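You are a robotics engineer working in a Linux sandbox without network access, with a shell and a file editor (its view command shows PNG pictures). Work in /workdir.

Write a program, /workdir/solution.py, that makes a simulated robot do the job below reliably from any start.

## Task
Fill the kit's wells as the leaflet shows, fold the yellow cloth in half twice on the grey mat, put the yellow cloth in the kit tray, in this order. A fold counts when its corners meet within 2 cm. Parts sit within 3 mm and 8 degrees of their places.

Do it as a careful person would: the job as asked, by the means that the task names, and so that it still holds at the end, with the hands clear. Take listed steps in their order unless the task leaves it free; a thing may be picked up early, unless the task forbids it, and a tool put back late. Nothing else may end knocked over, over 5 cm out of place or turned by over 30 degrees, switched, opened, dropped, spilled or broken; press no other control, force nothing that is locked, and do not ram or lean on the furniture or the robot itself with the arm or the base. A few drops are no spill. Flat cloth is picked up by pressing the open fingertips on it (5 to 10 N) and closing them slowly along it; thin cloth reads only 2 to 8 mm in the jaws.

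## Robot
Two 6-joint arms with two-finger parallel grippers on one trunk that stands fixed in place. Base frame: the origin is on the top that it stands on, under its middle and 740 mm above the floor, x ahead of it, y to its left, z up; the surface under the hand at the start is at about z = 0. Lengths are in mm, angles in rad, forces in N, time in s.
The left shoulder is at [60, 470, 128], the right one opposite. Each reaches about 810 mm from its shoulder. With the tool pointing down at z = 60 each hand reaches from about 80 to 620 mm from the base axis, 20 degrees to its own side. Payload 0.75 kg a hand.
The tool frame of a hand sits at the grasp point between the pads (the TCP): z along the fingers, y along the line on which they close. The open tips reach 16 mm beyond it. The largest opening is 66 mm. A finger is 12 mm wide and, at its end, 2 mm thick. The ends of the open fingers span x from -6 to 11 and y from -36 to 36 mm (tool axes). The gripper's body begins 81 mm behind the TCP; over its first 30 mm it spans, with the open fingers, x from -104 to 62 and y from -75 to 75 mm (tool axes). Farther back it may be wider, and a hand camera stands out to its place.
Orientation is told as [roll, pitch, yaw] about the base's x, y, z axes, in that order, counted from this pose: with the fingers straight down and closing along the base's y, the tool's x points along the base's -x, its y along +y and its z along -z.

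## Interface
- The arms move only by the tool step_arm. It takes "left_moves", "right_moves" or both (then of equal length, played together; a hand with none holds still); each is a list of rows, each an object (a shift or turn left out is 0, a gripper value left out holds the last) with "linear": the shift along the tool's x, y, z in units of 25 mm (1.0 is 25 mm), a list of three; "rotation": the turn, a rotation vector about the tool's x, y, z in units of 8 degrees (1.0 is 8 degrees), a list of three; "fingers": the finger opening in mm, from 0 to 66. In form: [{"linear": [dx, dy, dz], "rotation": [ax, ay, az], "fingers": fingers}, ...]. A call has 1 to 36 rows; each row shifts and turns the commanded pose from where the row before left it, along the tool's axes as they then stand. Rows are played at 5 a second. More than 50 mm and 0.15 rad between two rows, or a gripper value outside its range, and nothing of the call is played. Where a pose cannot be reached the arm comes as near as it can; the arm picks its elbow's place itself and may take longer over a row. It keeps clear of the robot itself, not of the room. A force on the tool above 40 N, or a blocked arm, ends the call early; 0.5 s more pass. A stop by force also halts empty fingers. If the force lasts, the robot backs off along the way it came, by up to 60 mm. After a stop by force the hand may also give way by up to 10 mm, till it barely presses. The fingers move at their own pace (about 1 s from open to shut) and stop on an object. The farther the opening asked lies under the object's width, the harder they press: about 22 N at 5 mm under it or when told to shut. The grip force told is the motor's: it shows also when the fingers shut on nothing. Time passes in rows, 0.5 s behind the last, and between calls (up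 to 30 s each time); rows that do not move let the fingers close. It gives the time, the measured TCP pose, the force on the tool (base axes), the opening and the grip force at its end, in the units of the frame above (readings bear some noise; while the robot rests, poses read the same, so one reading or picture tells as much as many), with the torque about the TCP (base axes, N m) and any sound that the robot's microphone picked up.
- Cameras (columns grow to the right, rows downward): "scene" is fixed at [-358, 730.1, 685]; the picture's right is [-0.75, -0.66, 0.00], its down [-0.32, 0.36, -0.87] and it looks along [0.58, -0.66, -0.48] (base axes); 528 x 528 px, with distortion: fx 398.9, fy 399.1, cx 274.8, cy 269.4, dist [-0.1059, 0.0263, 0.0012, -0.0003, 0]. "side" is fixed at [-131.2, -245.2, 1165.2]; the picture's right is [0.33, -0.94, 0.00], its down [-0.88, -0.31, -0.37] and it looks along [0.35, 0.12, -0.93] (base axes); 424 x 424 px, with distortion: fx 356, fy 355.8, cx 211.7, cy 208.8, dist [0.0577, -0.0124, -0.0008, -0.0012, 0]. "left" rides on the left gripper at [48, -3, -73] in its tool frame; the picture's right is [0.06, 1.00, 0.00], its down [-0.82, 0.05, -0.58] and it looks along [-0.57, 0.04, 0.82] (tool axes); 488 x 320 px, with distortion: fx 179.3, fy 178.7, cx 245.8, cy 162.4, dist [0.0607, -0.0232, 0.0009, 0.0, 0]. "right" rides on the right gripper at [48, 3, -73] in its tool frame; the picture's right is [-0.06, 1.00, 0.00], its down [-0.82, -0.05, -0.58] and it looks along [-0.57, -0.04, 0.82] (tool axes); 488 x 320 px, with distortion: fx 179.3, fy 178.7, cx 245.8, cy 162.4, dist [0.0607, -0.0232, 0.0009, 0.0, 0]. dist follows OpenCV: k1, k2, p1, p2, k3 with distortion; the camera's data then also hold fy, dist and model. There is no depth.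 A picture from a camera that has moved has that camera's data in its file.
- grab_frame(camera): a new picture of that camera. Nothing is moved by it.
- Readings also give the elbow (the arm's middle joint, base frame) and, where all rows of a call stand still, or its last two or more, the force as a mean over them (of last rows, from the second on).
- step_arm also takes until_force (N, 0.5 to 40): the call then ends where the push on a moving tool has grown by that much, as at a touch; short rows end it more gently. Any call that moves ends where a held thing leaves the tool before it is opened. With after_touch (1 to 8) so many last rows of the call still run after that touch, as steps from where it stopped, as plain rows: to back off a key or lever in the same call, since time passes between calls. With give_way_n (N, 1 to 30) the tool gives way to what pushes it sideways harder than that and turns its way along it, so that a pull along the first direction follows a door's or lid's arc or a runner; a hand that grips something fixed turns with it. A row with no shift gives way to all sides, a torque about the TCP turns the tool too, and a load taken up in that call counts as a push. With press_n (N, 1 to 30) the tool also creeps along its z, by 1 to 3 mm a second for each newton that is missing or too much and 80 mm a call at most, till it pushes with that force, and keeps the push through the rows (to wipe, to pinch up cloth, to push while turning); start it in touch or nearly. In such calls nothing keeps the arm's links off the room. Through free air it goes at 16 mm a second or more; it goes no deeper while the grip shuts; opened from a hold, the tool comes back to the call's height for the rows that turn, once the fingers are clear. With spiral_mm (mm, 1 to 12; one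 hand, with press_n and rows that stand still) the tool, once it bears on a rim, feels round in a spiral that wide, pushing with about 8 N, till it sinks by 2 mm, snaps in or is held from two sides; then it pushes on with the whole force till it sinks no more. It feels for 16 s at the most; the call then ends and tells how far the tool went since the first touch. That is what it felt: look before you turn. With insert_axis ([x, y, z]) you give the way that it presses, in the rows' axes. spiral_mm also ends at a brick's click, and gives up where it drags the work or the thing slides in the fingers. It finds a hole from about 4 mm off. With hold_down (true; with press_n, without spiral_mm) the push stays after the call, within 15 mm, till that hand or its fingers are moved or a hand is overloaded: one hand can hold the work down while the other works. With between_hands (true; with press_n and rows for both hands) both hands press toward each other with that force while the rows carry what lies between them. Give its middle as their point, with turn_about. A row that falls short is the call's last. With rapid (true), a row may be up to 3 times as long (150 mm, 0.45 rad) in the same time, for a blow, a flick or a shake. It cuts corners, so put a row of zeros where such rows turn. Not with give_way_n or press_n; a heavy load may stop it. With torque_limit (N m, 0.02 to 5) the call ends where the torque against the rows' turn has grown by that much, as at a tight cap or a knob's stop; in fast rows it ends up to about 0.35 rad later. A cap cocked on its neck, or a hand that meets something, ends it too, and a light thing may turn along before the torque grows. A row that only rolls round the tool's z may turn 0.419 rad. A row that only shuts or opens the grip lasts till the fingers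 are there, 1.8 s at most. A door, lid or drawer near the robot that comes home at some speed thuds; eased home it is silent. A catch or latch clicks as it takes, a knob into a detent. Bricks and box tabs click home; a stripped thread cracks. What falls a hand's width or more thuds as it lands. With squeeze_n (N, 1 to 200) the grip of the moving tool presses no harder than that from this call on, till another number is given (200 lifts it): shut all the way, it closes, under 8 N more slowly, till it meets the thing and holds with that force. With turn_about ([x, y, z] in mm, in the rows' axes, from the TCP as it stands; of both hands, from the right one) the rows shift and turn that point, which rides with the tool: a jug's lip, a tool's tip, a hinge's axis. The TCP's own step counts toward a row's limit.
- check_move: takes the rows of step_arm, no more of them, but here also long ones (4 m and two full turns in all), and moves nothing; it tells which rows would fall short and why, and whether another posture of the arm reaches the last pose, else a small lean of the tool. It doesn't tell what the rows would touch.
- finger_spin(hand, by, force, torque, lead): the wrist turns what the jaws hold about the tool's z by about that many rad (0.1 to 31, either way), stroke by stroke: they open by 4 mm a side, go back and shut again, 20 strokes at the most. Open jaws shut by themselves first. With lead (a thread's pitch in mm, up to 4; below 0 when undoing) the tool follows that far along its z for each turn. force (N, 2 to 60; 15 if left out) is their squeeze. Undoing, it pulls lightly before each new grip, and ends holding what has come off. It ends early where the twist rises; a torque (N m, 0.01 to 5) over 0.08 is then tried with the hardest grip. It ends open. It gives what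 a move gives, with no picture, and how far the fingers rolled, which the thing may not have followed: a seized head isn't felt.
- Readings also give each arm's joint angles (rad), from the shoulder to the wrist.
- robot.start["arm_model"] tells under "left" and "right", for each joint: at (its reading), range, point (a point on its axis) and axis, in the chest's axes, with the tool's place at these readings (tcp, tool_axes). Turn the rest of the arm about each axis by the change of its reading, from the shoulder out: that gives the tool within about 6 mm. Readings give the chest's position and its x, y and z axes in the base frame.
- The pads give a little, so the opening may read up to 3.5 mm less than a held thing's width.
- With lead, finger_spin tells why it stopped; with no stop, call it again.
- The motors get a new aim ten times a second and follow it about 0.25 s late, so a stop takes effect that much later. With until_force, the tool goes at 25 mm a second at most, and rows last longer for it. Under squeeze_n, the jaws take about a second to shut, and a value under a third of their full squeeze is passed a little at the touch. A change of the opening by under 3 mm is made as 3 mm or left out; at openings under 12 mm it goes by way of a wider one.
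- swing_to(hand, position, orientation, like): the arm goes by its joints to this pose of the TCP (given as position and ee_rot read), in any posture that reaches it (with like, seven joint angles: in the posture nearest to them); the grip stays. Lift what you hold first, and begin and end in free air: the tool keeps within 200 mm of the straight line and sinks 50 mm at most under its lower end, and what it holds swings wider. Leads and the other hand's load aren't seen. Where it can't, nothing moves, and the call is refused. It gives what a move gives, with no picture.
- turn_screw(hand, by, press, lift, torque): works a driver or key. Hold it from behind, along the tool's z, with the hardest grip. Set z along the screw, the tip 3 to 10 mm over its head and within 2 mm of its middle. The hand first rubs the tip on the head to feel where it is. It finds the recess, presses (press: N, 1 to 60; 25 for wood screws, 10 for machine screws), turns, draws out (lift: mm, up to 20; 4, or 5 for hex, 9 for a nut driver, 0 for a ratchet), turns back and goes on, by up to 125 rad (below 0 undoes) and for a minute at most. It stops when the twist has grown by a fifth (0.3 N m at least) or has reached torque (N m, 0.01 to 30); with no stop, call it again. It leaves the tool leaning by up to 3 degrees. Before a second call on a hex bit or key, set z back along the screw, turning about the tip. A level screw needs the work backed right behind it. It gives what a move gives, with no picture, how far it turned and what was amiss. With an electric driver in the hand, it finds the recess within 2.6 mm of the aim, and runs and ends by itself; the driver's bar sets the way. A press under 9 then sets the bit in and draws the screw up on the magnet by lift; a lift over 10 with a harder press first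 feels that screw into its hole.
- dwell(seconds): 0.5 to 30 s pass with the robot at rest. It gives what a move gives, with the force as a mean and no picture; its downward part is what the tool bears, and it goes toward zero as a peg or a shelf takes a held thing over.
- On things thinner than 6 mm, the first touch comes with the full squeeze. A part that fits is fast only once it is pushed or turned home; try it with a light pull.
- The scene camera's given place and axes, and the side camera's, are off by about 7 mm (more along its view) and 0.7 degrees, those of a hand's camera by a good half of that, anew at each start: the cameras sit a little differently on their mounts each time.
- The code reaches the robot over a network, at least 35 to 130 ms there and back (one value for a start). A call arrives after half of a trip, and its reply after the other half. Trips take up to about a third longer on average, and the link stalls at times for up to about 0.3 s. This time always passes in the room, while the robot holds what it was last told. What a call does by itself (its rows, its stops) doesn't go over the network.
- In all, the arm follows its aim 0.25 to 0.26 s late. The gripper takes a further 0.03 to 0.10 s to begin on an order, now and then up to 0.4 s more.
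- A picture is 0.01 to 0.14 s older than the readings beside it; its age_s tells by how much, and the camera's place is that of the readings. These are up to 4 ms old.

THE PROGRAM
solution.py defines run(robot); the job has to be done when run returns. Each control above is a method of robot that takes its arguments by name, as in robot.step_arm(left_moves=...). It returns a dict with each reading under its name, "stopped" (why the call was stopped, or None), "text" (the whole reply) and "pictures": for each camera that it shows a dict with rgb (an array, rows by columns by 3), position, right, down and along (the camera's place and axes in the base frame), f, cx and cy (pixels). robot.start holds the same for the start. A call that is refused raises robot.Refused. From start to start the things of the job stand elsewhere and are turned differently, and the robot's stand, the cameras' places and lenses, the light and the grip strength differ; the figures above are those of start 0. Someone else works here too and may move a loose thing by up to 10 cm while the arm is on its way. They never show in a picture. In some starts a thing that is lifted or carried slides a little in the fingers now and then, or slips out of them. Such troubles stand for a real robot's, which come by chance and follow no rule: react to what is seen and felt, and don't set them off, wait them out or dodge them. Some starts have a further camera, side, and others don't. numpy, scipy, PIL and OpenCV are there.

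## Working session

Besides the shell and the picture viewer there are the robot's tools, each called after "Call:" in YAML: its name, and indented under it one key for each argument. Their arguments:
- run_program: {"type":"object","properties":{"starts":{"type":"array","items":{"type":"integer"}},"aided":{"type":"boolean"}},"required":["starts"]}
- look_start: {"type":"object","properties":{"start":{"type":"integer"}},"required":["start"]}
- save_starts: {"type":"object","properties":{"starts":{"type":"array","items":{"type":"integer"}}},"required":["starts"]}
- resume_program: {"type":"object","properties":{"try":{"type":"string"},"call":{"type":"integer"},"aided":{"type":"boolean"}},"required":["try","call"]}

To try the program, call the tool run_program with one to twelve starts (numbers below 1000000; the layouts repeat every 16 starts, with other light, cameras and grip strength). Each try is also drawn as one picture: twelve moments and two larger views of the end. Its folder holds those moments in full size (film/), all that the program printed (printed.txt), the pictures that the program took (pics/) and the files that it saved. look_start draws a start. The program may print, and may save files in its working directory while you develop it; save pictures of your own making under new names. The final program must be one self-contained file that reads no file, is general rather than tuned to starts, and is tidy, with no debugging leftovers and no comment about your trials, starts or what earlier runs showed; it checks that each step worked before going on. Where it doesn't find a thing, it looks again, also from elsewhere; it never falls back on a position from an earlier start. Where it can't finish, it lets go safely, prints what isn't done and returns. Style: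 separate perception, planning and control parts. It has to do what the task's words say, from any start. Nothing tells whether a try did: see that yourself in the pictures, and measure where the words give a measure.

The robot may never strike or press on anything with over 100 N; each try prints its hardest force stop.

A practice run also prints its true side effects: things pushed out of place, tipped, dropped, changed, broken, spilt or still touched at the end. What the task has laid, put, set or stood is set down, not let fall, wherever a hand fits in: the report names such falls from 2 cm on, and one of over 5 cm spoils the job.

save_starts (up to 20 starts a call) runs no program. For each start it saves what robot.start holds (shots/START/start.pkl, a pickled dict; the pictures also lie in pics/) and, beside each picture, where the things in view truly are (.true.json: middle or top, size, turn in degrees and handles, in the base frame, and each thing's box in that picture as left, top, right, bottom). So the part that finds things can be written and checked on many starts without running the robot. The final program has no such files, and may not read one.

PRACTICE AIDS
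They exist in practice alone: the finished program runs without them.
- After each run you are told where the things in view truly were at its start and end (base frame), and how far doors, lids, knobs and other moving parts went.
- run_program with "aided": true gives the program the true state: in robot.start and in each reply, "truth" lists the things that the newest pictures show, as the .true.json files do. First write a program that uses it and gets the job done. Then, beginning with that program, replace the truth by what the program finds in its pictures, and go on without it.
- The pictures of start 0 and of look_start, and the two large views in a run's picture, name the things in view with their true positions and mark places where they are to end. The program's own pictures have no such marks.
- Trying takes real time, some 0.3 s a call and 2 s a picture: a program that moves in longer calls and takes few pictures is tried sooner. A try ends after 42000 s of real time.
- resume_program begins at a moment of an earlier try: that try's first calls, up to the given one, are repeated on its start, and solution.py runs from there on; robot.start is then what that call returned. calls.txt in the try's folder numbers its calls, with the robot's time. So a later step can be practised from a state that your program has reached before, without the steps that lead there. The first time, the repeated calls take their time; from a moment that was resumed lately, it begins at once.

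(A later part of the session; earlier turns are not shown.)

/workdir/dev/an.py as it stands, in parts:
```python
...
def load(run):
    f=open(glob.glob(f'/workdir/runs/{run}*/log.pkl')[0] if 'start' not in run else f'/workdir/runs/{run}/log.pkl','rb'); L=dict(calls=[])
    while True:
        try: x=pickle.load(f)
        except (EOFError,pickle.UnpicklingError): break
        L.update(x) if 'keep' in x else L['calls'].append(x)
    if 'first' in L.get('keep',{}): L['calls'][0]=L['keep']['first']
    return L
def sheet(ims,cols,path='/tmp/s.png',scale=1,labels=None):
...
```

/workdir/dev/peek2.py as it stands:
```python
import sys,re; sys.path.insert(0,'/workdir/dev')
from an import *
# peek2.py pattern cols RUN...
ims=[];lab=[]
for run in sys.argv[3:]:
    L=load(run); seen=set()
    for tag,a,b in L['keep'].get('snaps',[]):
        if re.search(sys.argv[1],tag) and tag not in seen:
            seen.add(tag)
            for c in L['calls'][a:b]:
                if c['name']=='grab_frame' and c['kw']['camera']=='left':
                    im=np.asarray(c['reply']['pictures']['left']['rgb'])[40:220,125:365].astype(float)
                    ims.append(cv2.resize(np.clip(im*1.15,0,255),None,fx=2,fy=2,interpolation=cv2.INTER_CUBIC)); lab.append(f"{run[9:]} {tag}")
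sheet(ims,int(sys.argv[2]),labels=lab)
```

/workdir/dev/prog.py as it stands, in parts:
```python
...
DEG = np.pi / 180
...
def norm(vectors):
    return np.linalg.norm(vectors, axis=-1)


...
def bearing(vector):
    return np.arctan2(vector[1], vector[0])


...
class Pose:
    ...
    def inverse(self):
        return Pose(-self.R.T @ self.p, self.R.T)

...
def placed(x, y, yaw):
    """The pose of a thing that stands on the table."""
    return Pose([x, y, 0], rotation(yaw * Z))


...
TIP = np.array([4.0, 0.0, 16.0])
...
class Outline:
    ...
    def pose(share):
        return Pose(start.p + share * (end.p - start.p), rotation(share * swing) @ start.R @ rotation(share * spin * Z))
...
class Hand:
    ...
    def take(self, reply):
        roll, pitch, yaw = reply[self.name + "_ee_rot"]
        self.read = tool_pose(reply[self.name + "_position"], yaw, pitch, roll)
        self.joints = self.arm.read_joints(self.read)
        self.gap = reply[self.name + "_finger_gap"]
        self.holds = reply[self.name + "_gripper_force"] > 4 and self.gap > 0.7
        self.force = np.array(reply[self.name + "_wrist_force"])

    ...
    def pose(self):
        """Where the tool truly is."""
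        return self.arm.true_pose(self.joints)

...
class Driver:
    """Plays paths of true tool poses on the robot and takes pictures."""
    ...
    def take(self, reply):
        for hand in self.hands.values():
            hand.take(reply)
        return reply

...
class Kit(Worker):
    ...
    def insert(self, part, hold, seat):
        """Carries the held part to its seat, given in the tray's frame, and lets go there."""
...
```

```bash
cd /workdir; grep -E "LOOK|RESULT|PULL|HINDERED" runs/041_start169/log.txt | cut -c1-200 | head -40; for d in runs/04[01]_start* runs/039_start*; do echo -n "$(basename $d) "; grep -E "LOOK|RESULT first" $d/log.txt | grep -B1 "RESULT first" | grep -v "^--" | sed -E 's/^\[[0-9]+ ([0-9]+)s\]/\1/; s/\] \[[0-9, ]*\] [0-9.]+ [0-9.]+ \|/]/; s/RESULT first fold pairs \[([0-9]+, [0-9]+).*/ => \1;/' | tr '\n' ' ' | cut -c1-330; echo; done
```

```text
[136 175s] LOOK none 4 [[127, 182, 4], [180, 106, 1], [150, 92, 33], [275, 198, 1]] [46, 93, 97, 132, 149, 167] 0.25 59.0 | seen 22 [112, 159, 160, 177] 17.8 58.7 not
[136 175s] PULL [273.4 195.    0. ] [121.3 171.5   0. ] c3@3 m0.89 18
[152 198s] LOOK pull 4 [[151, 241, 41], [182, 107, 5], [416, 64, 1], [398, 362, 2]] [142, 239, 278, 298, 321, 334] 0.74 43.0 | seen 70 [150, 272, 295, 317] 30.6 15.6 not
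[152 198s] PULL [137.4 142.7   0. ] [ -26.5 -193.2    0. ] c1@57 m0.16 13
[168 220s] LOOK pull 4 [[37, 126, 1], [176, -35, 1], [399, 19, 1], [279, 290, 2]] [213, 230, 293, 296, 341, 378] 0.85 29.0 | seen 81 [222, 257, 303, 304] 14.0 23.6 not
[197 277s] LOOK spread away 4 [[158, -11, 3], [341, 60, 1], [388, 314, 1], [119, 286, 2]] [196, 258, 270, 300, 317, 398] 0.82 25.0 | seen 78 [214, 269, 292, 296] 11.6 10.1 not
[213 300s] LOOK slide near 4 [[102, -19, 3], [333, 59, 3], [350, 314, 3], [57, 278, 2]] [244, 256, 295, 300, 352, 415] 0.91 26.0 | seen 87 [239, 293, 294, 302] 13.1 8.5 not
[229 322s] LOOK slide away 4 [[166, -8, 4], [379, 70, 1], [412, 324, 2], [120, 285, 2]] [227, 257, 295, 297, 337, 413] 0.91 20.0 | seen 86 [236, 292, 296, 302] 12.6 11.2 not
[245 345s] LOOK slide near 4 [[105, -19, 4], [376, 63, 7], [352, 317, 4], [60, 277, 2]] [255, 283, 295, 299, 382, 416] 0.98 21.0 | seen 93 [280, 294, 296, 296] 3.2 19.1 not
[245 345s] PULL [356.5  36.7   0. ] [ 42.7 -61.6   0. ] c1@33 m0.01 13
[261 367s] LOOK pull 4 [[133, -52, 4], [405, 2, 20], [402, 265, 3], [108, 244, 2]] [264, 278, 295, 297, 384, 416] 0.99 20.0 | seen 94 [282, 294, 295, 298] 2.5 13.1 not
[261 367s] PULL [109.7 241.3   0. ] [ -8.8 104.6   0. ] c3@4 m0.84 18
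[277 388s] LOOK pull 4 [[53, 55, 3], [332, 23, 22], [395, 293, 4], [104, 347, 2]] [278, 281, 296, 297, 397, 416] 1.0 22.0 | seen 96 [293, 294, 294, 295] 0.9 12.9 not
[277 388s] PULL [337.2   4.    0. ] [44.3 -8.   0. ] c1@19 m0.34 27
[293 409s] LOOK pull 4 [[87, 17, 3], [369, 18, 23], [399, 292, 3], [107, 314, 2]] [276, 283, 293, 299, 397, 416] 1.0 23.0 | seen 95 [291, 294, 295, 296] 1.4 12.1 not
[321 464s] RESULT first fold pairs [6, 44, 267, 269, 297, 299] C [[-132, -150, 5], [-102, -118, 1], [-131, 149, 2], [-136, 147, 6]] 12.0 | seen 49 [147, 147, 296, 298] 1.2 3.3 ok
[356 537s] RESULT second fold pairs [7, 25, 25, 27, 32, 32] C [[-90, -92, 1], [-87, -69, 9], [-110, -88, 16], [-108, -89, 22]] 22.0 | seen 25 [147, 151, 151, 151] 2.1 3.8 ok
[392 577s] RESULT smooth pairs [7, 25, 26, 27, 30, 30] C [[-119, -73, 1], [-110, -50, 10], [-134, -65, 19], [-130, -66, 25]] 25.0 | seen 25 [148, 150, 150, 152] 1.3 6.7 ok
[427 636s] LOOK peel 4 [[154, 183, 11], [175, 188, 1], [183, 282, 1], [209, 449, 1]] [24, 94, 104, 169, 263, 272] 0.38 40.0 | seen 36 [112, 164, 220, 301] 46.6 18.9 not
[463 722s] LOOK spread near 4 [[61, 72, 1], [321, 95, 10], [328, 373, 1], [121, 278, 1]] [215, 228, 260, 271, 278, 402] 0.92 17.0 | seen 87 [232, 286, 294, 298] 13.8 36.6 not
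[479 744s] LOOK slide away 4 [[105, 70, 1], [379, 95, 11], [388, 373, 1], [149, 283, 1]] [217, 255, 274, 278, 297, 414] 0.95 18.0 | seen 91 [236, 295, 303, 308] 12.3 25.8 not
[495 767s] LOOK slide near 4 [[45, 65, 1], [319, 92, 10], [329, 366, 1], [106, 281, 1]] [225, 239, 274, 275, 285, 414] 0.95 16.0 | seen 91 [231, 293, 305, 306] 13.7 33.6 not
[511 789s] LOOK slide away 4 [[104, 66, 1], [378, 90, 11], [391, 367, 1], [140, 285, 1]] [222, 264, 274, 277, 308, 415] 0.97 17.0 | seen 92 [245, 294, 302, 307] 10.8 22.0 not
[511 789s] PULL [106.6  68.9   0. ] [   9.1 -119.7    0. ] c0@3 m0.90 18
[527 812s] LOOK pull 4 [[118, -54, 1], [376, 48, 11], [314, 316, 1], [99, 178, 1]] [232, 256, 275, 278, 307, 418] 0.97 14.0 | seen 92 [258, 293, 297, 303] 8.8 18.3 not
[527 812s] PULL [312.7 313.7   0. ] [66.1 35.5  0. ] c2@3 m0.95 19
[543 840s] LOOK pull 4 [[133, 6, 1], [398, 69, 10], [378, 346, 1], [143, 231, 1]] [225, 262, 273, 278, 303, 418] 0.96 16.0 | seen 92 [253, 290, 301, 305] 10.9 20.6 not
[543 840s] PULL [ 97.1 235.2   0. ] [-19.7 118.4   0. ] c3@46 m0.28 13
[559 860s] LOOK pull 4 [[37, 120, 1], [312, 81, 10], [388, 346, 1], [124, 326, 1]] [225, 265, 276, 279, 310, 418] 0.97 15.0 | seen 93 [260, 294, 300, 301] 8.2 15.9 not
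040_start151 275 LOOK slide near 4 [[71, 10, 2], [363, 28, 3], [351, 314, 1], [58, 308, 1]] seen 96 [287, 294, 294, 300] 1.4 3.7 ok 326  => 9, 10; 599 LOOK pull 4 [[102, -34, 5], [388, 16, 9], [342, 305, 1], [54, 257, 1]] seen 96 [293, 294, 295, 297] 0.5 3.9 ok 652  => 4, 9; 

040_start152 420 LOOK slide near 4 [[39, 347, 3], [27, 56, 9], [314, 36, 1], [332, 328, 1]] seen 95 [288, 292, 294, 297] 2.2 6.1 ok 474  => 6, 14; 

040_start153 
040_start154 398 LOOK slide away 4 [[113, 351, 1], [102, 61, 2], [396, 47, 1], [402, 342, 1]] seen 96 [291, 295, 295, 299] 0.8 7.8 ok 451  => 3, 3; 

040_start155 218 LOOK pull 4 [[60, 364, 1], [3, 74, 8], [292, 15, 1], [349, 305, 1]] seen 96 [290, 293, 294, 295] 0.9 3.0 ok 267  => 4, 6; 577 LOOK slide away 4 [[102, 343, 1], [100, 51, 1], [392, 41, 1], [394, 339, 1]] seen 96 [289, 292, 295, 299] 1.7 3.8 ok 627  => 4, 5; 

040_start156 284 LOOK slide away 4 [[117, 344, 1], [98, 54, 2], [393, 35, 1], [409, 332, 1]] seen 96 [290, 294, 295, 298] 1.4 3.6 ok 336  => 2, 4; 642 LOOK slide away 4 [[99, 352, 1], [94, 65, 1], [391, 55, 2], [388, 350, 1]] seen 94 [287, 289, 294, 294] 1.8 4.8 ok 693  => 5, 7; 

040_start157 291 LOOK slide away 4 [[99, 65, 2], [391, 55, 10], [400, 350, 1], [104, 351, 4]] seen 97 [292, 294, 297, 297] 0.7 3.8 ok 342  => 3, 10; 

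040_start158 277 LOOK slide near 4 [[48, 295, 2], [67, 2, 11], [358, 21, 5], [344, 308, 1]] seen 96 [291, 294, 295, 296] 1.0 2.8 ok 330  => 6, 15; 693 LOOK slide near 4 [[55, 23, 4], [347, 29, 8], [347, 318, 1], [54, 319, 1]] seen 96 [290, 292, 294, 297] 1.0 3.3 ok 745  => 5, 12; 

040_start159 300 LOOK slide near 4 [[46, 286, 2], [77, -6, 11], [363, 26, 2], [330, 313, 1]] seen 94 [289, 290, 292, 299] 1.2 9.1 ok 352  => 3, 12; 783 LOOK slide near 4 [[21, 346, 6], [61, 58, 5], [343, 89, 1], [309, 377, 1]] seen 94 [287, 292, 294, 296] 2.5 8.2 ok 831  => 4, 5; 

040_start160 272 LOOK slide near 4 [[50, 30, 5], [343, 37, 8], [342, 324, 1], [49, 326, 1]] seen 95 [289, 292, 294, 297] 1.1 3.2 ok 325  => 5, 11; 805 LOOK slide away 4 [[102, 57, 6], [387, 37, 1], [406, 328, 1], [118, 348, 1]] seen 95 [288, 293, 293, 294] 0.7 5.6 ok 857  => 5, 8; 

040_start161 309 LOOK slide away 4 [[102, 354, 4], [89, 63, 2], [383, 47, 1], [394, 345, 2]] seen 95 [291, 293, 293, 295] 0.6 2.7 ok 363  => 3, 3; 

040_start162 373 LOOK pull 4 [[105, 339, 1], [81, 43, 3], [372, 12, 1], [401, 307, 1]] seen 96 [291, 292, 296, 297] 1.6 2.5 ok 425  => 4, 5; 800 LOOK pull 4 [[22, 243, 1], [90, -42, 4], [378, 31, 1], [301, 316, 1]] seen 95 [289, 293, 293, 296] 0.7 5.6 ok 852  => 2, 8; 

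041_start163 276 LOOK slide near 4 [[48, 292, 3], [77, 0, 10], [365, 28, 1], [341, 317, 1]] seen 95 [288, 293, 294, 296] 0.7 5.1 ok 331  => 7, 7; 

041_start164 222 LOOK pull 4 [[107, 328, 1], [129, 37, 10], [412, 56, 1], [402, 353, 1]] seen 94 [286, 288, 292, 297] 3.2 6.2 ok 278  => 6, 9; 

041_start165 335 LOOK slide away 4 [[104, 352, 1], [99, 61, 2], [392, 53, 1], [401, 350, 1]] seen 96 [291, 292, 294, 297] 1.1 3.5 ok 387  => 2, 3; 

041_start166 303 LOOK slide away 4 [[100, 64, 3], [391, 41, 8], [410, 336, 1], [118, 356, 1]] seen 96 [292, 293, 294, 296] 0.3 4.0 ok 352  => 5, 8; 710 LOOK pull 4 [[111, -31, 2], [396, 38, 9], [332, 323, 1], [52, 256, 1]] seen 94 [288, 290, 292, 297] 3.0 3.5 ok 765  => 5, 8; 

041_start167 309 LOOK slide near 4 [[49, 298, 6], [68, 4, 6], [358, 26, 6], [345, 311, 1]] seen 95 [290, 291, 295, 297] 0.9 5.3 ok 360  => 11, 18; 768 LOOK pull 4 [[117, 335, 1], [83, 39, 1], [362, -2, 9], [408, 286, 1]] seen 95 [291, 292, 293, 297] 0.9 7.4 ok 818  => 4, 5; 

041_start168 312 LOOK slide away 4 [[79, 351, 5], [57, 60, 2], [349, 44, 1], [371, 339, 1]] seen 95 [290, 292, 294, 296] 1.7 3.2 ok 359  => 3, 7; 662 LOOK pull 4 [[101, 322, 1], [67, 31, 4], [360, -7, 1], [390, 289, 1]] seen 95 [291, 292, 295, 295] 1.2 2.2 ok 719  => 5, 8; 

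041_start169 409 LOOK pull 4 [[87, 17, 3], [369, 18, 23], [399, 292, 3], [107, 314, 2]] seen 95 [291, 294, 295, 296] 1.4 12.1 not 464  => 6, 44; 

041_start170 348 LOOK slide away 4 [[116, 348, 1], [95, 59, 2], [389, 36, 1], [409, 330, 1]] seen 96 [292, 294, 294, 298] 1.3 3.4 ok 402  => 2, 4; 697 LOOK slide away 4 [[118, 340, 1], [85, 59, 1], [372, 17, 1], [401, 310, 1]] seen 93 [287, 287, 292, 295] 1.0 6.9 ok 755  => 4, 4; 

041_start171 276 LOOK slide near 4 [[48, 297, 2], [74, 3, 8], [365, 32, 4], [342, 321, 1]] seen 96 [293, 293, 294, 296] 0.3 2.8 ok 326  => 9, 10; 

041_start172 343 LOOK slide away 4 [[121, 346, 4], [130, 56, 10], [423, 64, 1], [412, 363, 1]] seen 96 [292, 293, 296, 296] 1.3 2.8 ok 397  => 30, 60; 

041_start173 439 LOOK slide away 4 [[125, 342, 2], [96, 53, 3], [386, 42, 1], [402, 337, 1]] seen 94 [288, 288, 293, 297] 3.8 8.7 ok 486  => 4, 5; 

041_start174 232 LOOK pull 4 [[93, 294, 1], [143, 10, 9], [423, 55, 1], [383, 349, 1]] seen 95 [290, 291, 294, 296] 2.8 5.2 ok 285  => 7, 9; 695 LOOK pull 4 [[95, 317, 8], [114, 24, 1], [409, 41, 1], [388, 338, 2]] seen 96 [287, 294, 296, 299] 2.1 3.8 ok 749  => 4, 9; 

039_start140 374 LOOK slide away 4 [[104, 65, 1], [397, 45, 11], [416, 339, 1], [121, 356, 1]] seen 96 [292, 293, 295, 295] 0.7 3.0 ok 431  => 2, 6; 

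039_start141 303 LOOK slide away 4 [[126, 343, 1], [96, 56, 3], [389, 34, 1], [411, 329, 1]] seen 94 [286, 290, 291, 298] 3.2 7.3 ok 357  => 1, 2; 

039_start142 267 LOOK slide near 4 [[60, 21, 2], [352, 23, 8], [353, 313, 1], [62, 318, 1]] seen 96 [289, 294, 295, 296] 1.0 2.7 ok 322  => 10, 10; 

039_start143 285 LOOK slide near 4 [[48, 319, 2], [54, 26, 12], [337, 33, 12], [345, 317, 1]] seen 95 [288, 291, 295, 297] 1.7 3.5 ok 336  => 5, 18; 

039_start144 275 LOOK slide near 4 [[46, 304, 3], [61, 11, 8], [352, 26, 9], [343, 317, 1]] seen 96 [291, 293, 295, 296] 0.9 3.0 ok 329  => 8, 13; 

039_start145 307 LOOK slide away 4 [[112, 351, 1], [93, 61, 2], [388, 39, 1], [408, 336, 2]] seen 96 [291, 293, 293, 296] 0.6 2.5 ok 362  => 5, 10; 

039_start146 341 LOOK slide near 4 [[42, 352, 1], [19, 59, 4], [309, 36, 1], [334, 330, 1]] seen 96 [290, 291, 297, 299] 1.8 5.9 ok 393  => 5, 5; 

039_start147 297 LOOK slide away 4 [[100, 72, 1], [390, 47, 9], [417, 340, 1], [123, 358, 1]] seen 95 [288, 294, 294, 295] 1.9 3.9 ok 349  => 4, 7; 

039_start148 225 LOOK pull 4 [[98, 328, 1], [105, 38, 14], [395, 42, 1], [394, 337, 1]] seen 94 [287, 289, 294, 296] 2.7 6.4 ok 279  => 4, 8; 

039_start149 349 LOOK slide away 4 [[122, 354, 1], [101, 63, 4], [394, 42, 1], [414, 337, 4]] seen 96 [292, 293, 296, 297] 0.5 2.8 ok 401  => 4, 5; 

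039_start150 300 LOOK slide away 4 [[102, 63, 1], [392, 44, 12], [411, 337, 1], [116, 354, 1]] seen 96 [292, 292, 295, 297] 0.4 4.5 ok 352  => 4, 7; 
```

```bash
cd /workdir; cat > dev/aim2.py <<'E'
import sys,re,ast; sys.path.insert(0,'/workdir/dev')
from an import *
for run in sys.argv[1:]:
    L=load(run); off=L['keep']['off']; arm=L['keep']['arms']['right']; calls=L['calls']; st=0
    class R: start=calls[0]['reply']
    d=Driver(R()); d.hands['right'].arm=arm; h=d.hands['right']
    for l in open(f'runs/{run}/log.txt'):
        n=int(l[1:].split()[0]) if l.startswith('[') else 0
        if 'MOVE second fold' in l:
            C=off(np.array(calls[n]['truth']['yellow cloth']['own_corners'])); st=1
            p=np.array([float(x) for x in re.search(r"'right': \(array\(\[([^\]]*)\]",l).group(1).split(',')])
            far=norm(C-C[0])>150; e1,e2=C[~far],C[far]
            if e1[0,1]<e2[0,1]: e1,e2=e2,e1
            B=np.array([e[e[:,2].argmin()] for e in (e1,e2)]); f=placed(*B.mean(0)[:2],bearing(B[1]-B[0])).inverse(); out=[f'plan {f(p)[:2]}']
        if st==1 and 'touch r' in l: h.take(calls[n]['reply']); out.append(f'above {f(h.pose(TIP))}')
        if st==1 and 'pinched r' in l:
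            st=2
            for k in (n-1,n): h.take(calls[k]['reply']); out.append(f'{f(h.pose(TIP))}')
            out.append(f"yaw {bearing(f.R@h.pose.R[:,1]*np.sign((f.R@h.pose.R[:,1])[0]))/DEG:.1f} g {h.gap}")
        if st==2 and 'RESULT second' in l: st=0; print(run[9:],re.search(r'(\d+)\] C',l).group(1).rjust(3),*out)
E
python3 dev/aim2.py $(ls -d runs/04[01]_start* | xargs -n1 basename | grep -v -E "153|172") 2>&1 | cut -c1-250; wc -l /tmp/cal1.txt
```

```text
151  16 plan [  1.  125.4] above [ -1.5 125.2   6.9] [ -0.7 125.7   3.8] [  0.1 126.2   4. ] yaw 0.9 g 5.2
151  16 plan [  1.1 132.6] above [ -0.  132.2   4.2] [  0.1 132.2   4. ] [  2.1 132.1   3.8] yaw 1.1 g 5.2
152  42 plan [  2.6 125.6] above [  1.  126.8   7.2] [  4.  127.2   3.3] [  5.3 125.9   3.6] yaw -1.6 g 1.9
154   8 plan [  1.5 129.9] above [  1.3 129.1   5.4] [  1.9 129.2   4.5] [  1.9 128.9   4.3] yaw 0.1 g 4.8
155  15 plan [  0.4 131.1] above [  0.2 130.9   4.8] [  0.4 131.    4.7] [ -0.  132.    4.9] yaw -0.4 g 4.1
155  16 plan [ -0.2 130.6] above [ -0.6 129.3   5.5] [ -0.1 129.7   5.7] [  1.1 129.3   5.6] yaw -0.4 g 5.2
156  21 plan [  0.3 130.2] above [ -0.2 128.9   3.9] [  0.1 129.    3.7] [ -0.1 129.7   3.8] yaw 0.5 g 3.1
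156  20 plan [ -2.4 127.4] above [ -2.9 126.9   8.5] [ -1.  127.9   3.8] [ -1.  127.4   3.9] yaw 1.1 g 3.1
157  16 plan [  2.2 128.1] above [  1.2 128.    4.6] [  2.6 128.3   4.3] [  2.4 127.4   4.3] yaw 0.8 g 4.5
158  20 plan [  0.1 129.9] above [  1.6 128.9   5.7] [  1.9 128.8   5.4] [  2.2 128.8   5.3] yaw 0.8 g 3.6
158  22 plan [  1.8 128.4] above [  1.5 128.5   5.2] [  1.7 128.6   5.2] [  2.4 128.6   5.3] yaw 0.7 g 6.6
159  11 plan [  1.5 128.3] above [  1.2 127.7   5. ] [  1.5 127.8   4.8] [  4.  126.4   4.7] yaw 0.4 g 4.6
159  17 plan [ -0.6 129.6] above [ -0.6 129.2   4.8] [ -0.4 129.3   4.7] [  1.1 129.4   4.3] yaw 1.2 g 3.0
160  14 plan [  5.3 129.8] above [  4.2 129.9   4.7] [  4.5 130.    4.6] [  4.9 130.    4.8] yaw -0.6 g 3.4
160  13 plan [ -0.6 126.2] above [ -1.2 126.1   7.5] [  0.2 126.3   4.4] [  0.5 127.5   4.9] yaw 1.0 g 2.9
161  16 plan [  0.1 130.3] above [ -2.3 129.8  10.3] [  0.3 130.    4.4] [  2.2 129.9   5.2] yaw 0.7 g 4.4
162  14 plan [  0.1 129.6] above [ -0.9 130.2   2.5] [ -0.6 130.2   2.1] [  1.9 129.9   2.4] yaw 0.1 g 3.6
162  17 plan [ -1.5 130. ] above [ -3.3 129.3   4.2] [ -2.7 129.5   2.2] [  0.2 129.7   2.4] yaw 1.2 g 3.7
163  24 plan [  0.5 128.7] above [  0.7 128.7   4.6] [  0.5 128.7   4.2] [  1.9 129.9   4.2] yaw 0.5 g 6.2
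164  17 plan [ -1.  126.3] above [  0.4 125.5   3.5] [  0.6 125.7   3.4] [  0.8 125.4   3.4] yaw 0.3 g 5.0
165  16 plan [  1.1 130.2] above [  0.5 129.3   6.6] [  1.5 129.5   4. ] [  2.4 129.2   3.7] yaw -0.5 g 3.1
166  25 plan [  1.7 129.9] above [  2.2 129.8   3.6] [  2.4 130.1   3.5] [  4.2 130.7   3.5] yaw 0.1 g 3.6
166  10 plan [  0.1 128.8] above [ -0.2 129.9   3.6] [  0.2 129.9   3.4] [  2.  130.1   3. ] yaw 1.3 g 4.8
167  19 plan [ -0.3 130.3] above [ -0.6 131.6   3.5] [ -0.3 131.7   3.3] [ -0.  130.9   3.4] yaw -1.4 g 5.3
167  12 plan [  0.9 130.1] above [  1.3 130.1   3.6] [  2.  130.4   3.8] [  1.8 131.1   3.7] yaw -0.1 g 6.4
168  10 plan [  1.1 129.9] above [ -1.1 129.8   7.3] [  1.1 130.3   4. ] [  2.4 130.7   3.9] yaw 0.0 g 5.4
168  14 plan [ -2.  129.6] above [ -2.9 130.2   3.7] [ -2.2 130.6   3.2] [ -1.4 130.1   3.2] yaw 0.7 g 7.0
169  32 plan [ 29.3 113.3] above [ 29.5 112.8   8.4] [ 33.5 114.2   2.9] [ 33.9 114.    2.7] yaw -6.1 g 5.5
170  16 plan [  0.4 129.7] above [  0.2 129.3   3.7] [  0.4 129.3   3.5] [  3.1 128.6   3.9] yaw 0.5 g 3.4
170  18 plan [ -2.  127.9] above [ -2.4 130.4   4.5] [ -2.3 130.5   3.6] [ -0.3 130.6   3.6] yaw 0.3 g 2.9
171  38 plan [  1.  128.3] above [  0.3 126.6   4.4] [  0.8 127.    4. ] [  0.6 126.8   3.9] yaw 0.8 g 4.8
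173  16 plan [  4.1 131.8] above [  5.9 131.3   4.8] [  6.9 131.1   4.2] [  6.5 130.9   4. ] yaw 0.2 g 4.2
174  16 plan [  3.1 133.5] above [  1.9 133.1   6.2] [  4.4 133.7   4. ] [  5.  133.2   3.6] yaw -1.0 g 2.9
174  15 plan [ -0.2 130.9] above [  0.1 130.2   4.1] [  0.2 130.2   3.9] [  0.7 128.9   3.8] yaw 0.5 g 3.1
70 /tmp/cal1.txt
```

```bash
cd /workdir; python3 dev/peek2.py "second fold pinch" 3 041_start171 041_start168 041_start163 041_start166 041_start164 041_start174; python3 - <<'E'
import sys; sys.path.insert(0,'/workdir/dev')
from an import *
ims=[];lab=[]
for run in '041_start171 041_start168 041_start163 041_start166 041_start164 041_start174'.split():
    L=load(run)
    tag,a,b=[s for s in L['keep']['snaps'] if s[0]=='second fold pinch'][0]
    for c in L['calls'][a:b]:
        if c['name']=='grab_frame' and c['kw']['camera']=='left':
            ims.append(np.asarray(c['reply']['pictures']['left']['rgb'])); lab.append(run[9:])
sheet(ims,3,path='/tmp/s2.png',labels=lab)
E
```

```text
(no output)
```

View /tmp/s2.png

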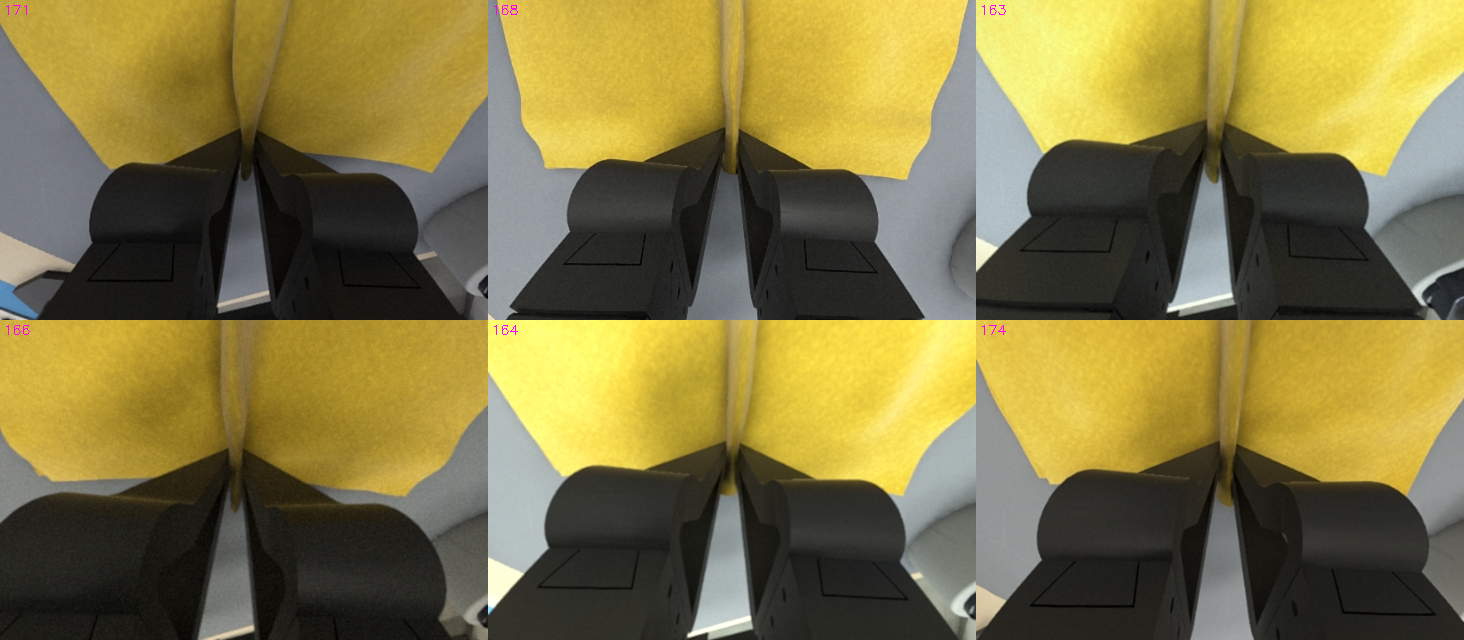

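```bash
cd /workdir; for d in runs/04[01]_start*; do grep -E "pinched|spread (near|away) pinch|LOOK spread|HINDERED a hand has (caught|missed)" $d/log.txt | grep -B1 -A1 -E "spread (near|away) pinch|caught" | grep -v "^--" | sed -E 's/^\[[0-9]+ ([0-9]+)s\]/\1/; s/LOOK (spread [a-z]+) [0-9]+ \[\[.*\]\] /\1 /; s/ \| seen.*//' | cut -c1-190 | sed "s/^/$(basename $d | cut -c10-) /"; done | grep -v "^[0-9]* [0-9]* pinched.*N gap.*XX" | head -150
```

```text
151 532 pinched l 0N gap 1.9 r 1N gap 1.9
151 532 spread near pinch [[189, 9, 13], [168, 4, 1], [155, 297, 1], [176, 303, 1]] [[191, 284, 4], [195, 25, 4]] [1.9, 1.9] 16.0
151 558 spread near [268, 286, 291, 295, 398, 408] 0.95 16.0
152 372 pinched r -1N gap 2.4 l 1N gap 1.7
152 372 spread away pinch [[90, 367, 3], [47, 126, 9], [181, 74, 2], [343, 312, 6]] [[310, 296, 3], [191, 63, 6]] [1.7, 2.4] 21.0
152 399 spread away [267, 281, 290, 292, 391, 408] 0.93 23.0
152 695 pinched l 9N gap 2.2 r 1N gap 1.4
152 695 spread near pinch [[192, 324, 5], [166, 32, 2], [176, 10, 1], [141, 228, 2]] [[220, 299, 3], [202, 32, 3]] [2.2, 1.4] 24.0
152 720 spread near [61, 67, 71, 159, 160, 218] 0.39 42.0
154 729 pinched r 0N gap 2.1 l 1N gap 1.9
154 729 spread near pinch [[172, 312, 1], [179, 17, 3], [164, 17, 1], [151, 265, 2]] [[190, 256, 4], [195, 40, 5]] [1.9, 2.1] 21.0
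154 762 spread near [48, 56, 103, 213, 241, 268] 0.47 47.0
155 483 pinched r 4N gap 2.6 l 1N gap 3.0
155 483 spread near pinch [[245, 425, 1], [173, 165, 4], [158, 145, 1], [138, 299, 1]] [[255, 396, 3], [193, 159, 5]] [3.0, 2.6] 25.0
155 514 spread near [239, 275, 286, 298, 374, 401] 0.89 24.0
155 810 pinched l 1N gap 2.6 r 4N gap 3.7
155 810 spread near pinch [[190, 324, 3], [176, 29, 3], [179, 19, 1], [169, 312, 1]] [[204, 296, 5], [193, 41, 4]] [2.6, 3.7] 23.0
155 837 spread near [17, 178, 190, 191, 286, 289] 0.48 30.0
156 549 pinched r 4N gap 2.9 l 1N gap 2.5
156 549 spread near pinch [[222, 325, 1], [165, 40, 5], [151, 38, 1], [145, 183, 1]] [[233, 297, 2], [195, 52, 2]] [2.5, 2.9] 20.0
156 580 spread near [281, 285, 286, 295, 397, 413] 0.94 16.0
157 560 pinched l 0N gap 2.0 r 6N gap 4.2
157 560 spread near pinch [[164, 170, 2], [170, 157, 1], [146, 283, 1], [208, 447, 5]] [[211, 396, 7], [192, 175, 5]] [2.0, 4.2] 39.0
157 589 spread near [50, 187, 251, 259, 263, 282] 0.55 41.0
158 557 pinched r 0N gap 2.6 l 1N gap 2.3
158 557 spread near pinch [[232, 430, 25], [173, 168, 3], [161, 156, 1], [194, 306, 2]] [[216, 403, 7], [190, 179, 6]] [2.3, 2.6] 38.0
158 586 spread near [224, 251, 266, 276, 348, 369] 0.72 34.0
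159 707 pinched r 3N gap 2.3 l 3N gap 3.4
159 707 spread near pinch [[211, 211, 28], [88, -11, 8], [91, -38, 9], [209, -23, 1]] [[219, 177, 6], [121, -12, 5]] [3.4, 2.3] 31.0
159 740 spread near [241, 248, 271, 297, 369, 375] 0.8 32.0
160 617 pinched l 17N gap 3.4 r 0N gap 2.5
160 617 spread near pinch [[173, 164, 6], [158, 158, 1], [174, 326, 1], [166, 370, 4]] [[198, 383, 5], [182, 178, 7]] [3.4, 2.5] 26.0
160 646 spread near [207, 232, 233, 239, 263, 372] 0.8 35.0
161 567 pinched r 4N gap 7.2 l 0N gap 2.4
161 567 spread near pinch [[210, 439, 2], [173, 159, 2], [174, 154, 1], [156, 305, 1]] [[220, 409, 7], [194, 176, 9]] [2.4, 7.2] 29.0
161 601 spread near [14, 190, 197, 199, 283, 290] 0.49 27.0
162 684 pinched l 1N gap 2.2 r 7N gap 2.0
162 684 spread near pinch [[207, 206, 9], [88, -14, 4], [72, -8, 1], [243, -35, 1]] [[224, 174, 6], [122, -16, 6]] [2.2, 2.0] 33.0
162 717 spread near [244, 261, 281, 297, 378, 384] 0.84 30.0
163 903 pinched r 1N gap 2.8 l 5N gap 4.0
163 908 HINDERED a hand has caught more than the top layer
164 506 pinched l 4N gap 3.9 r 0N gap 2.2
164 526 HINDERED a hand has caught more than the top layer
164 566 pinched l 3N gap 4.6 r 0N gap 1.8
164 570 HINDERED a hand has caught more than the top layer
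164 612 pinched l 1N gap 4.0 r 0N gap 2.9
164 616 HINDERED a hand has caught more than the top layer
164 706 pinched l 7N gap 2.2 r 0N gap 2.9
164 706 spread near pinch [[196, 311, 3], [173, 38, 10], [159, 17, 1], [184, 257, 2]] [[185, 246, 3], [193, 39, 6]] [2.2, 2.9] 22.0
164 735 spread near [93, 96, 130, 187, 218, 282] 0.41 40.0
164 831 pinched r 2N gap 6.8 l 0N gap 2.5
164 835 HINDERED a hand has caught more than the top layer
165 577 pinched l 2N gap 7.6 r 3N gap 1.8
165 582 HINDERED a hand has caught more than the top layer
165 656 pinched l 2N gap 2.5 r 2N gap 2.4
165 656 spread near pinch [[264, 210, 5], [82, -24, 6], [82, -31, 11], [195, -37, 1]] [[239, 152, 5], [113, -16, 3]] [2.5, 2.4] 34.0
165 687 spread near [248, 255, 271, 290, 370, 383] 0.84 28.0
166 599 pinched r 4N gap 2.3 l 2N gap 2.5
166 599 spread near pinch [[170, 171, 13], [164, 166, 1], [204, 280, 2], [247, 369, 0]] [[250, 373, 3], [199, 180, 4]] [2.5, 2.3] 38.0
166 626 spread near [232, 243, 283, 296, 337, 401] 0.87 29.0
167 635 pinched r 3N gap 2.2 l 4N gap 2.2
167 635 spread near pinch [[189, 440, 1], [150, 160, 9], [136, 153, 1], [149, 296, 2]] [[212, 407, 4], [189, 193, 4]] [2.2, 2.2] 29.0
167 663 spread near [195, 207, 272, 294, 330, 363] 0.79 33.0
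168 547 pinched l -1N gap 2.2 r 4N gap 2.7
168 547 spread near pinch [[257, 433, 3], [168, 180, 12], [156, 171, 1], [178, 301, 1]] [[260, 403, 6], [198, 181, 5]] [2.2, 2.7] 35.0
168 574 spread near [236, 272, 284, 298, 379, 392] 0.89 24.0
169 690 pinched r 0N gap 2.6 l 3N gap 2.0
169 690 spread near pinch [[168, 177, 3], [180, 184, 1], [182, 282, 1], [202, 439, 14]] [[212, 400, 5], [186, 190, 8]] [2.0, 2.6] 40.0
169 722 spread near [215, 228, 260, 271, 278, 402] 0.92 17.0
170 647 pinched l 0N gap 2.6 r 3N gap 2.9
170 647 spread near pinch [[205, 420, 1], [162, 182, 7], [157, 162, 1], [171, 317, 1]] [[215, 393, 5], [190, 194, 5]] [2.6, 2.9] 38.0
170 675 spread near [228, 255, 270, 294, 359, 380] 0.83 37.0
171 496 pinched r 6N gap 2.4 l 2N gap 3.6
171 502 HINDERED a hand has caught more than the top layer
171 562 pinched l 8N gap 3.6 r 2N gap 2.1
171 567 HINDERED a hand has caught more than the top layer
171 623 pinched l 1N gap 2.4 r 1N gap 1.8
171 623 spread near pinch [[207, 314, 6], [162, 40, 11], [165, 17, 1], [163, 256, 1]] [[235, 297, 4], [197, 33, 2]] [2.4, 1.8] 27.0
171 648 spread near [68, 82, 90, 172, 251, 254] 0.48 30.0
171 836 pinched l 3N gap 2.1 r 2N gap 4.5
171 850 HINDERED a hand has caught more than the top layer
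171 932 pinched l 2N gap 2.7 r 1N gap 2.4
171 932 spread near pinch [[330, 39, 26], [232, 245, 1], [108, 355, 1], [185, 159, 1]] [[130, 167, 4], [316, 55, 3]] [2.7, 2.4] 26.0
171 959 spread near [133, 233, 257, 273, 294, 389] 0.76 21.0
172 546 pinched r 2N gap 2.5 l 1N gap 2.2
172 546 spread near pinch [[267, 248, 2], [80, 27, 12], [71, 58, 6], [270, 278, 1]] [[237, 229, 4], [82, 65, 3]] [2.2, 2.5] 25.0
172 578 spread near [134, 140, 213, 249, 272, 280] 0.44 37.0
172 769 pinched r 2N gap 2.2 l 2N gap 2.3
172 769 spread away pinch [[338, 272, 1], [406, -6, 1], [139, 21, 6], [274, 216, 1]] [[292, 238, 3], [358, 7, 2]] [2.3, 2.2] 38.0
172 799 spread away [181, 214, 276, 295, 319, 372] 0.75 25.0
173 807 pinched r 3N gap 2.1 l 2N gap 2.6
173 807 spread near pinch [[231, 211, 1], [81, -31, 20], [75, -41, 12], [195, -19, 1]] [[227, 170, 6], [108, -35, 6]] [2.6, 2.1] 30.0
173 839 spread near [246, 264, 279, 287, 354, 404] 0.88 21.0
174 555 pinched r 4N gap 2.6 l 2N gap 2.1
174 555 spread near pinch [[253, 208, 23], [91, -12, 3], [79, -9, 3], [172, 6, 1]] [[237, 184, 3], [124, -13, 4]] [2.1, 2.6] 36.0
174 588 spread near [214, 248, 263, 297, 334, 383] 0.88 37.0
```

```bash
cd /workdir; cat > dev/gaps.py <<'E'
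import sys,re; sys.path.insert(0,'/workdir/dev')
from an import *
# gaps.py RUN time0 time1
L=load(sys.argv[1]); off=L['keep']['off']
for i,c in enumerate(L['calls']):
    r=c['reply']
    if float(sys.argv[2])<=c['time']<=float(sys.argv[3]) and 'left_finger_gap' in r:
        print(i,round(c['time']),[(r[n+'_finger_gap'],r[n+'_gripper_force'],np.round(r[n+'_position']).astype(int).tolist()) for n in ('left','right')],(r['stopped'] or '')[:70])
E
python3 dev/gaps.py 040_start152 694 712; echo; python3 dev/gaps.py 040_start154 728 752; echo;  python3 dev/gaps.py 041_start164 705 725; echo; python3 dev/gaps.py 041_start171 622 640; echo; python3 dev/gaps.py 041_start172 545 568
```

```text
468 695 [(2.2, 33.3, [222, 294, 18]), (1.4, 0.0, [204, 38, 19])] 
471 699 [(2.2, 32.9, [350, 329, 313]), (0.0, 25.8, [359, 52, 303])] 
474 704 [(2.2, 33.0, [89, 321, 20]), (0.0, 25.4, [97, 60, 12])] 
475 705 [(2.2, 33.0, [89, 318, 19]), (0.0, 26.0, [94, 58, 11])] 
476 706 [(2.2, 32.9, [89, 318, 19]), (0.0, 26.1, [94, 58, 14])] 
479 707 [(15.1, 0.1, [88, 318, 19]), (13.0, 0.0, [94, 60, 17])] 
480 709 [(15.1, 0.2, [64, 315, 23]), (13.0, 0.1, [70, 53, 20])] 
481 710 [(15.1, 0.0, [65, 320, 92]), (13.0, 0.1, [69, 53, 88])] 

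521 729 [(1.9, 0.0, [186, 266, 20]), (2.1, 23.1, [192, 45, 21])] 
524 734 [(0.0, 18.1, [360, 317, 317]), (2.1, 23.0, [359, 92, 313])] 
527 739 [(0.0, 17.7, [106, 310, 26]), (2.1, 23.1, [98, 101, 21])] 
528 740 [(0.0, 17.8, [103, 311, 22]), (2.1, 22.7, [97, 100, 20])] 
529 741 [(0.0, 18.7, [103, 311, 22]), (2.1, 22.9, [96, 100, 20])] 
532 742 [(11.3, 0.2, [100, 310, 24]), (15.1, 0.0, [95, 100, 20])] 
533 744 [(13.0, 0.0, [81, 303, 26]), (15.3, 0.8, [72, 99, 22])] 
534 745 [(13.0, 0.0, [80, 304, 96]), (15.1, 0.2, [69, 100, 94])] 
537 750 [(13.0, 0.2, [80, 303, 97]), (65.5, 0.2, [252, -327, 225])] 

455 706 [(2.2, 33.1, [180, 244, 19]), (2.9, 3.7, [195, 31, 24])] 
458 710 [(2.2, 32.8, [365, 308, 314]), (2.9, 3.6, [375, 85, 313])] 
459 715 [(2.2, 33.0, [94, 307, 22]), (2.9, 3.8, [124, 98, 30])] 
460 717 [(2.2, 32.9, [94, 307, 22]), (2.9, 3.2, [116, 97, 28])] 
461 718 [(2.2, 33.1, [97, 305, 21]), (2.9, 3.6, [116, 97, 28])] 
462 720 [(15.3, 0.0, [96, 305, 21]), (15.0, 0.0, [112, 97, 31])] 
463 721 [(15.3, 0.1, [73, 305, 25]), (15.6, 0.0, [95, 92, 31])] 
464 723 [(15.3, 0.0, [72, 305, 94]), (15.8, 0.1, [87, 90, 92])] 

407 623 [(2.4, 5.7, [231, 299, 20]), (1.8, 0.4, [195, 40, 17])] 
410 627 [(2.4, 5.6, [360, 341, 315]), (0.0, 24.1, [369, 69, 306])] 
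411 632 [(2.4, 6.0, [102, 333, 22]), (0.0, 24.3, [107, 71, 13])] 
412 634 [(2.4, 6.2, [98, 335, 22]), (0.0, 24.4, [106, 72, 14])] 
413 634 [(2.4, 5.6, [99, 335, 21]), (0.0, 24.3, [106, 72, 14])] 
414 636 [(15.0, 0.1, [100, 335, 21]), (12.9, 0.0, [106, 73, 15])] 
415 637 [(15.3, 0.0, [78, 337, 25]), (12.9, 0.2, [88, 66, 15])] 
416 639 [(15.3, 0.1, [77, 338, 94]), (12.9, 0.0, [81, 66, 82])] 

332 546 [(2.2, 24.2, [241, 241, 22]), (2.5, 6.4, [71, 60, 16])] 
335 552 [(2.2, 24.0, [360, 333, 318]), (2.5, 6.1, [339, 90, 310])] 
336 557 [(2.2, 23.8, [111, 310, 30]), (2.5, 6.4, [81, 90, 28])] 
337 558 [(2.3, 24.4, [106, 313, 30]), (2.5, 6.2, [81, 90, 22])] 
338 559 [(2.3, 23.7, [106, 313, 30]), (2.5, 6.1, [80, 88, 20])] 
339 560 [(12.2, 0.0, [102, 312, 31]), (15.5, 0.1, [80, 86, 17])] 
340 561 [(14.6, 0.0, [85, 308, 33]), (15.5, 0.3, [58, 84, 17])] 
341 563 [(15.3, 0.0, [82, 309, 100]), (15.5, 0.0, [57, 89, 87])] 
342 567 [(15.3, 0.2, [82, 308, 101]), (66.1, 0.0, [252, -332, 232])] 
```

```bash
cd /workdir; for s in 040_start154 041_start167 041_start170 041_start172; do echo == $s; grep -B6 -A2 "a hand met something" runs/$s/log.txt | cut -c1-330; done; grep -hE "SHORT|STOP" runs/04[01]_start*/log.txt | sed -E 's/^\[[0-9]+ [0-9]+s\] //; s/row [0-9]+/row N/g; s/[0-9]+\.[0-9]+/X/g' | cut -c1-150 | sort | uniq -c | sort -rn
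```

```text
== 040_start154
[455 621s] peel left [[189, 443, 1], [153, 161, 2], [155, 156, 1], [150, 294, 2]] [[245, 392, 85]] [14.9] 32.0
[463 628s] LOOK peel 4 [[189, 443, 1], [153, 161, 2], [155, 156, 1], [150, 294, 2]] [5, 133, 138, 155, 285, 290] 0.42 32.0 | seen 39 [117, 156, 250, 295] 32.8 18.8 not
[463 628s] MOVE spread near -70 {'left': (array([210.9, 408.1,   9.1]), array([  4.,  36., -93.]), array([  0.,  12., -99.])), 'right': (array([190.5, 178.1,   9.6]), array([ -7.,  46., -88.]), array([-62.,  27., -74.]))}
[467 640s] bare 1366 0
[468 640s] bare 1013 0
[469 641s] SHORT ["row 4 (row 4: the arm would meet the robot's body; short by 3.0 mm and 0.0 rad)"]
[472 645s] HINDERED a hand met something
[481 655s] LOOK none 4 [[189, 443, 1], [153, 161, 2], [155, 156, 1], [150, 294, 2]] [5, 133, 138, 155, 285, 290] 0.42 32.0 | seen 39 [117, 154, 249, 293] 32.5 19.6 not
[481 655s] MOVE shift -1 {'left': (array([229.9, 177.5,   0.1]), array([   0.,    0., -100.]), array([   0.,    0., -100.]))}
== 041_start167
[338 498s] peel pinch [[160, 144, 12], [138, 137, 1], [150, 148, 1], [146, 148, 10]] [[188, 74, 4]] [2.4] 27.0
[352 516s] LOOK peel 4 [[193, 450, 3], [149, 169, 5], [159, 178, 1], [153, 295, 2]] [14, 117, 126, 160, 274, 285] 0.41 29.0 | seen 39 [113, 151, 261, 294] 27.9 10.9 not
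[352 516s] MOVE spread near -73 {'right': (array([187. , 182.5,   7.9]), array([  6.,  47., -88.]), array([   0.,    0., -100.])), 'left': (array([214.4, 415.4,   6.8]), array([ -3.,  24., -97.]), array([-62.,  27., -74.]))}
[356 529s] bare 1494 0
[357 529s] bare 214 0
[359 532s] SHORT ["row 2 (row 2: the arm would meet the robot's body; short by 5.0 mm and 0.0 rad)"]
[362 535s] HINDERED a hand met something
[371 550s] LOOK none 4 [[193, 450, 3], [149, 169, 5], [159, 178, 1], [153, 295, 2]] [14, 117, 126, 160, 274, 285] 0.41 29.0 | seen 39 [113, 151, 260, 295] 27.9 10.7 not
[371 550s] MOVE spread near -83 {'right': (array([188.7, 194.7,   7.9]), array([ -6.,  47., -88.]), array([-62.,  27., -74.])), 'left': (array([211.9, 408.6,   6.8]), array([ -3.,  24., -97.]), array([   0.,    0., -100.]))}
== 041_start170
[348 521s] peel pinch [[147, 134, 6], [136, 136, 1], [142, 144, 2], [146, 143, 4]] [[191, 72, 4]] [6.2] 32.0
[361 539s] LOOK peel 4 [[181, 421, 1], [149, 171, 3], [152, 160, 1], [171, 317, 1]] [12, 104, 148, 158, 252, 262] 0.4 41.0 | seen 37 [96, 156, 270, 270] 8.5 17.5 not
[361 539s] MOVE spread near -69 {'right': (array([186.5, 177.8,   7.9]), array([ 11.,  46., -88.]), array([  0.,  12., -99.])), 'left': (array([215.3, 395.8,   6.8]), array([  5.,  24., -97.]), array([-62.,  27., -74.]))}
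[365 551s] bare 1486 0
[366 551s] bare 341 0
[368 554s] SHORT ["row 3 (row 3: the arm would meet the robot's body; short by 7.0 mm and 0.0 rad)"]
[371 558s] HINDERED a hand met something
[380 572s] LOOK none 4 [[181, 421, 1], [149, 171, 3], [152, 160, 1], [171, 317, 1]] [12, 104, 148, 158, 252, 262] 0.4 41.0 | seen 37 [96, 156, 270, 271] 8.4 17.8 not
[380 572s] MOVE spread near -73 {'left': (array([215.3, 392. ,   6.8]), array([  6.,  23., -97.]), array([   0.,    0., -100.])), 'right': (array([188.3, 193. ,   7.9]), array([ -1.,  47., -88.]), array([-31.,  23., -92.]))}
== 041_start172
[262 397s] MOVE spread near -71 {'right': (array([69.8, 55.4,  7.4]), array([-31., -18., -93.]), array([-31.,   0., -95.])), 'left': (array([248. , 237.9,   5.6]), array([   0.,    0., -100.]), array([-62.,  27., -74.]))}
[266 410s] bare 1691 141
[275 422s] LOOK none 4 [[257, 257, 4], [89, 13, 8], [64, 67, 2], [275, 281, 1]] [30, 60, 270, 297, 300, 327] 0.55 21.0 | seen 52 [139, 165, 308, 310] 6.4 14.4 not
[275 422s] not clear between
[275 422s] MOVE spread near -63 {'right': (array([68.6, 54.6,  7.4]), array([-31., -18., -93.]), array([-31.,   0., -95.])), 'left': (array([250.4, 238.6,   5.6]), array([   0.,    0., -100.]), array([-62.,  27., -74.]))}
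[279 438s] SHORT ["row 4 (row 4: the arm would meet the robot's body; short by 5.0 mm and 0.0 rad)"]
[282 442s] HINDERED a hand met something
[291 454s] LOOK none 4 [[257, 257, 4], [89, 13, 8], [64, 67, 2], [275, 281, 1]] [30, 60, 270, 297, 300, 327] 0.55 21.0 | seen 52 [140, 164, 308, 311] 6.4 14.0 not
[291 454s] MOVE spread near -64 {'right': (array([79.5, 63.5,  6.8]), array([-21., -12., -97.]), array([  0.,  12., -99.])), 'left': (array([238.6, 226.4,   6.2]), array([ -9.,  -9., -99.]), array([-62.,  27., -74.]))}
     12 SHORT ["row N (row N: the arm would meet the robot's body; short by X mm and X rad)"]
      4 STOP stopped in row N (left hand): the held thing left the tool; the commanded pose is now the measured one
      4 SHORT ['row N (row N: the arm is stretched; short by X mm and X rad)']
      1 STOP stopped in row N (right hand): the held thing left the tool; the commanded pose is now the measured one
```

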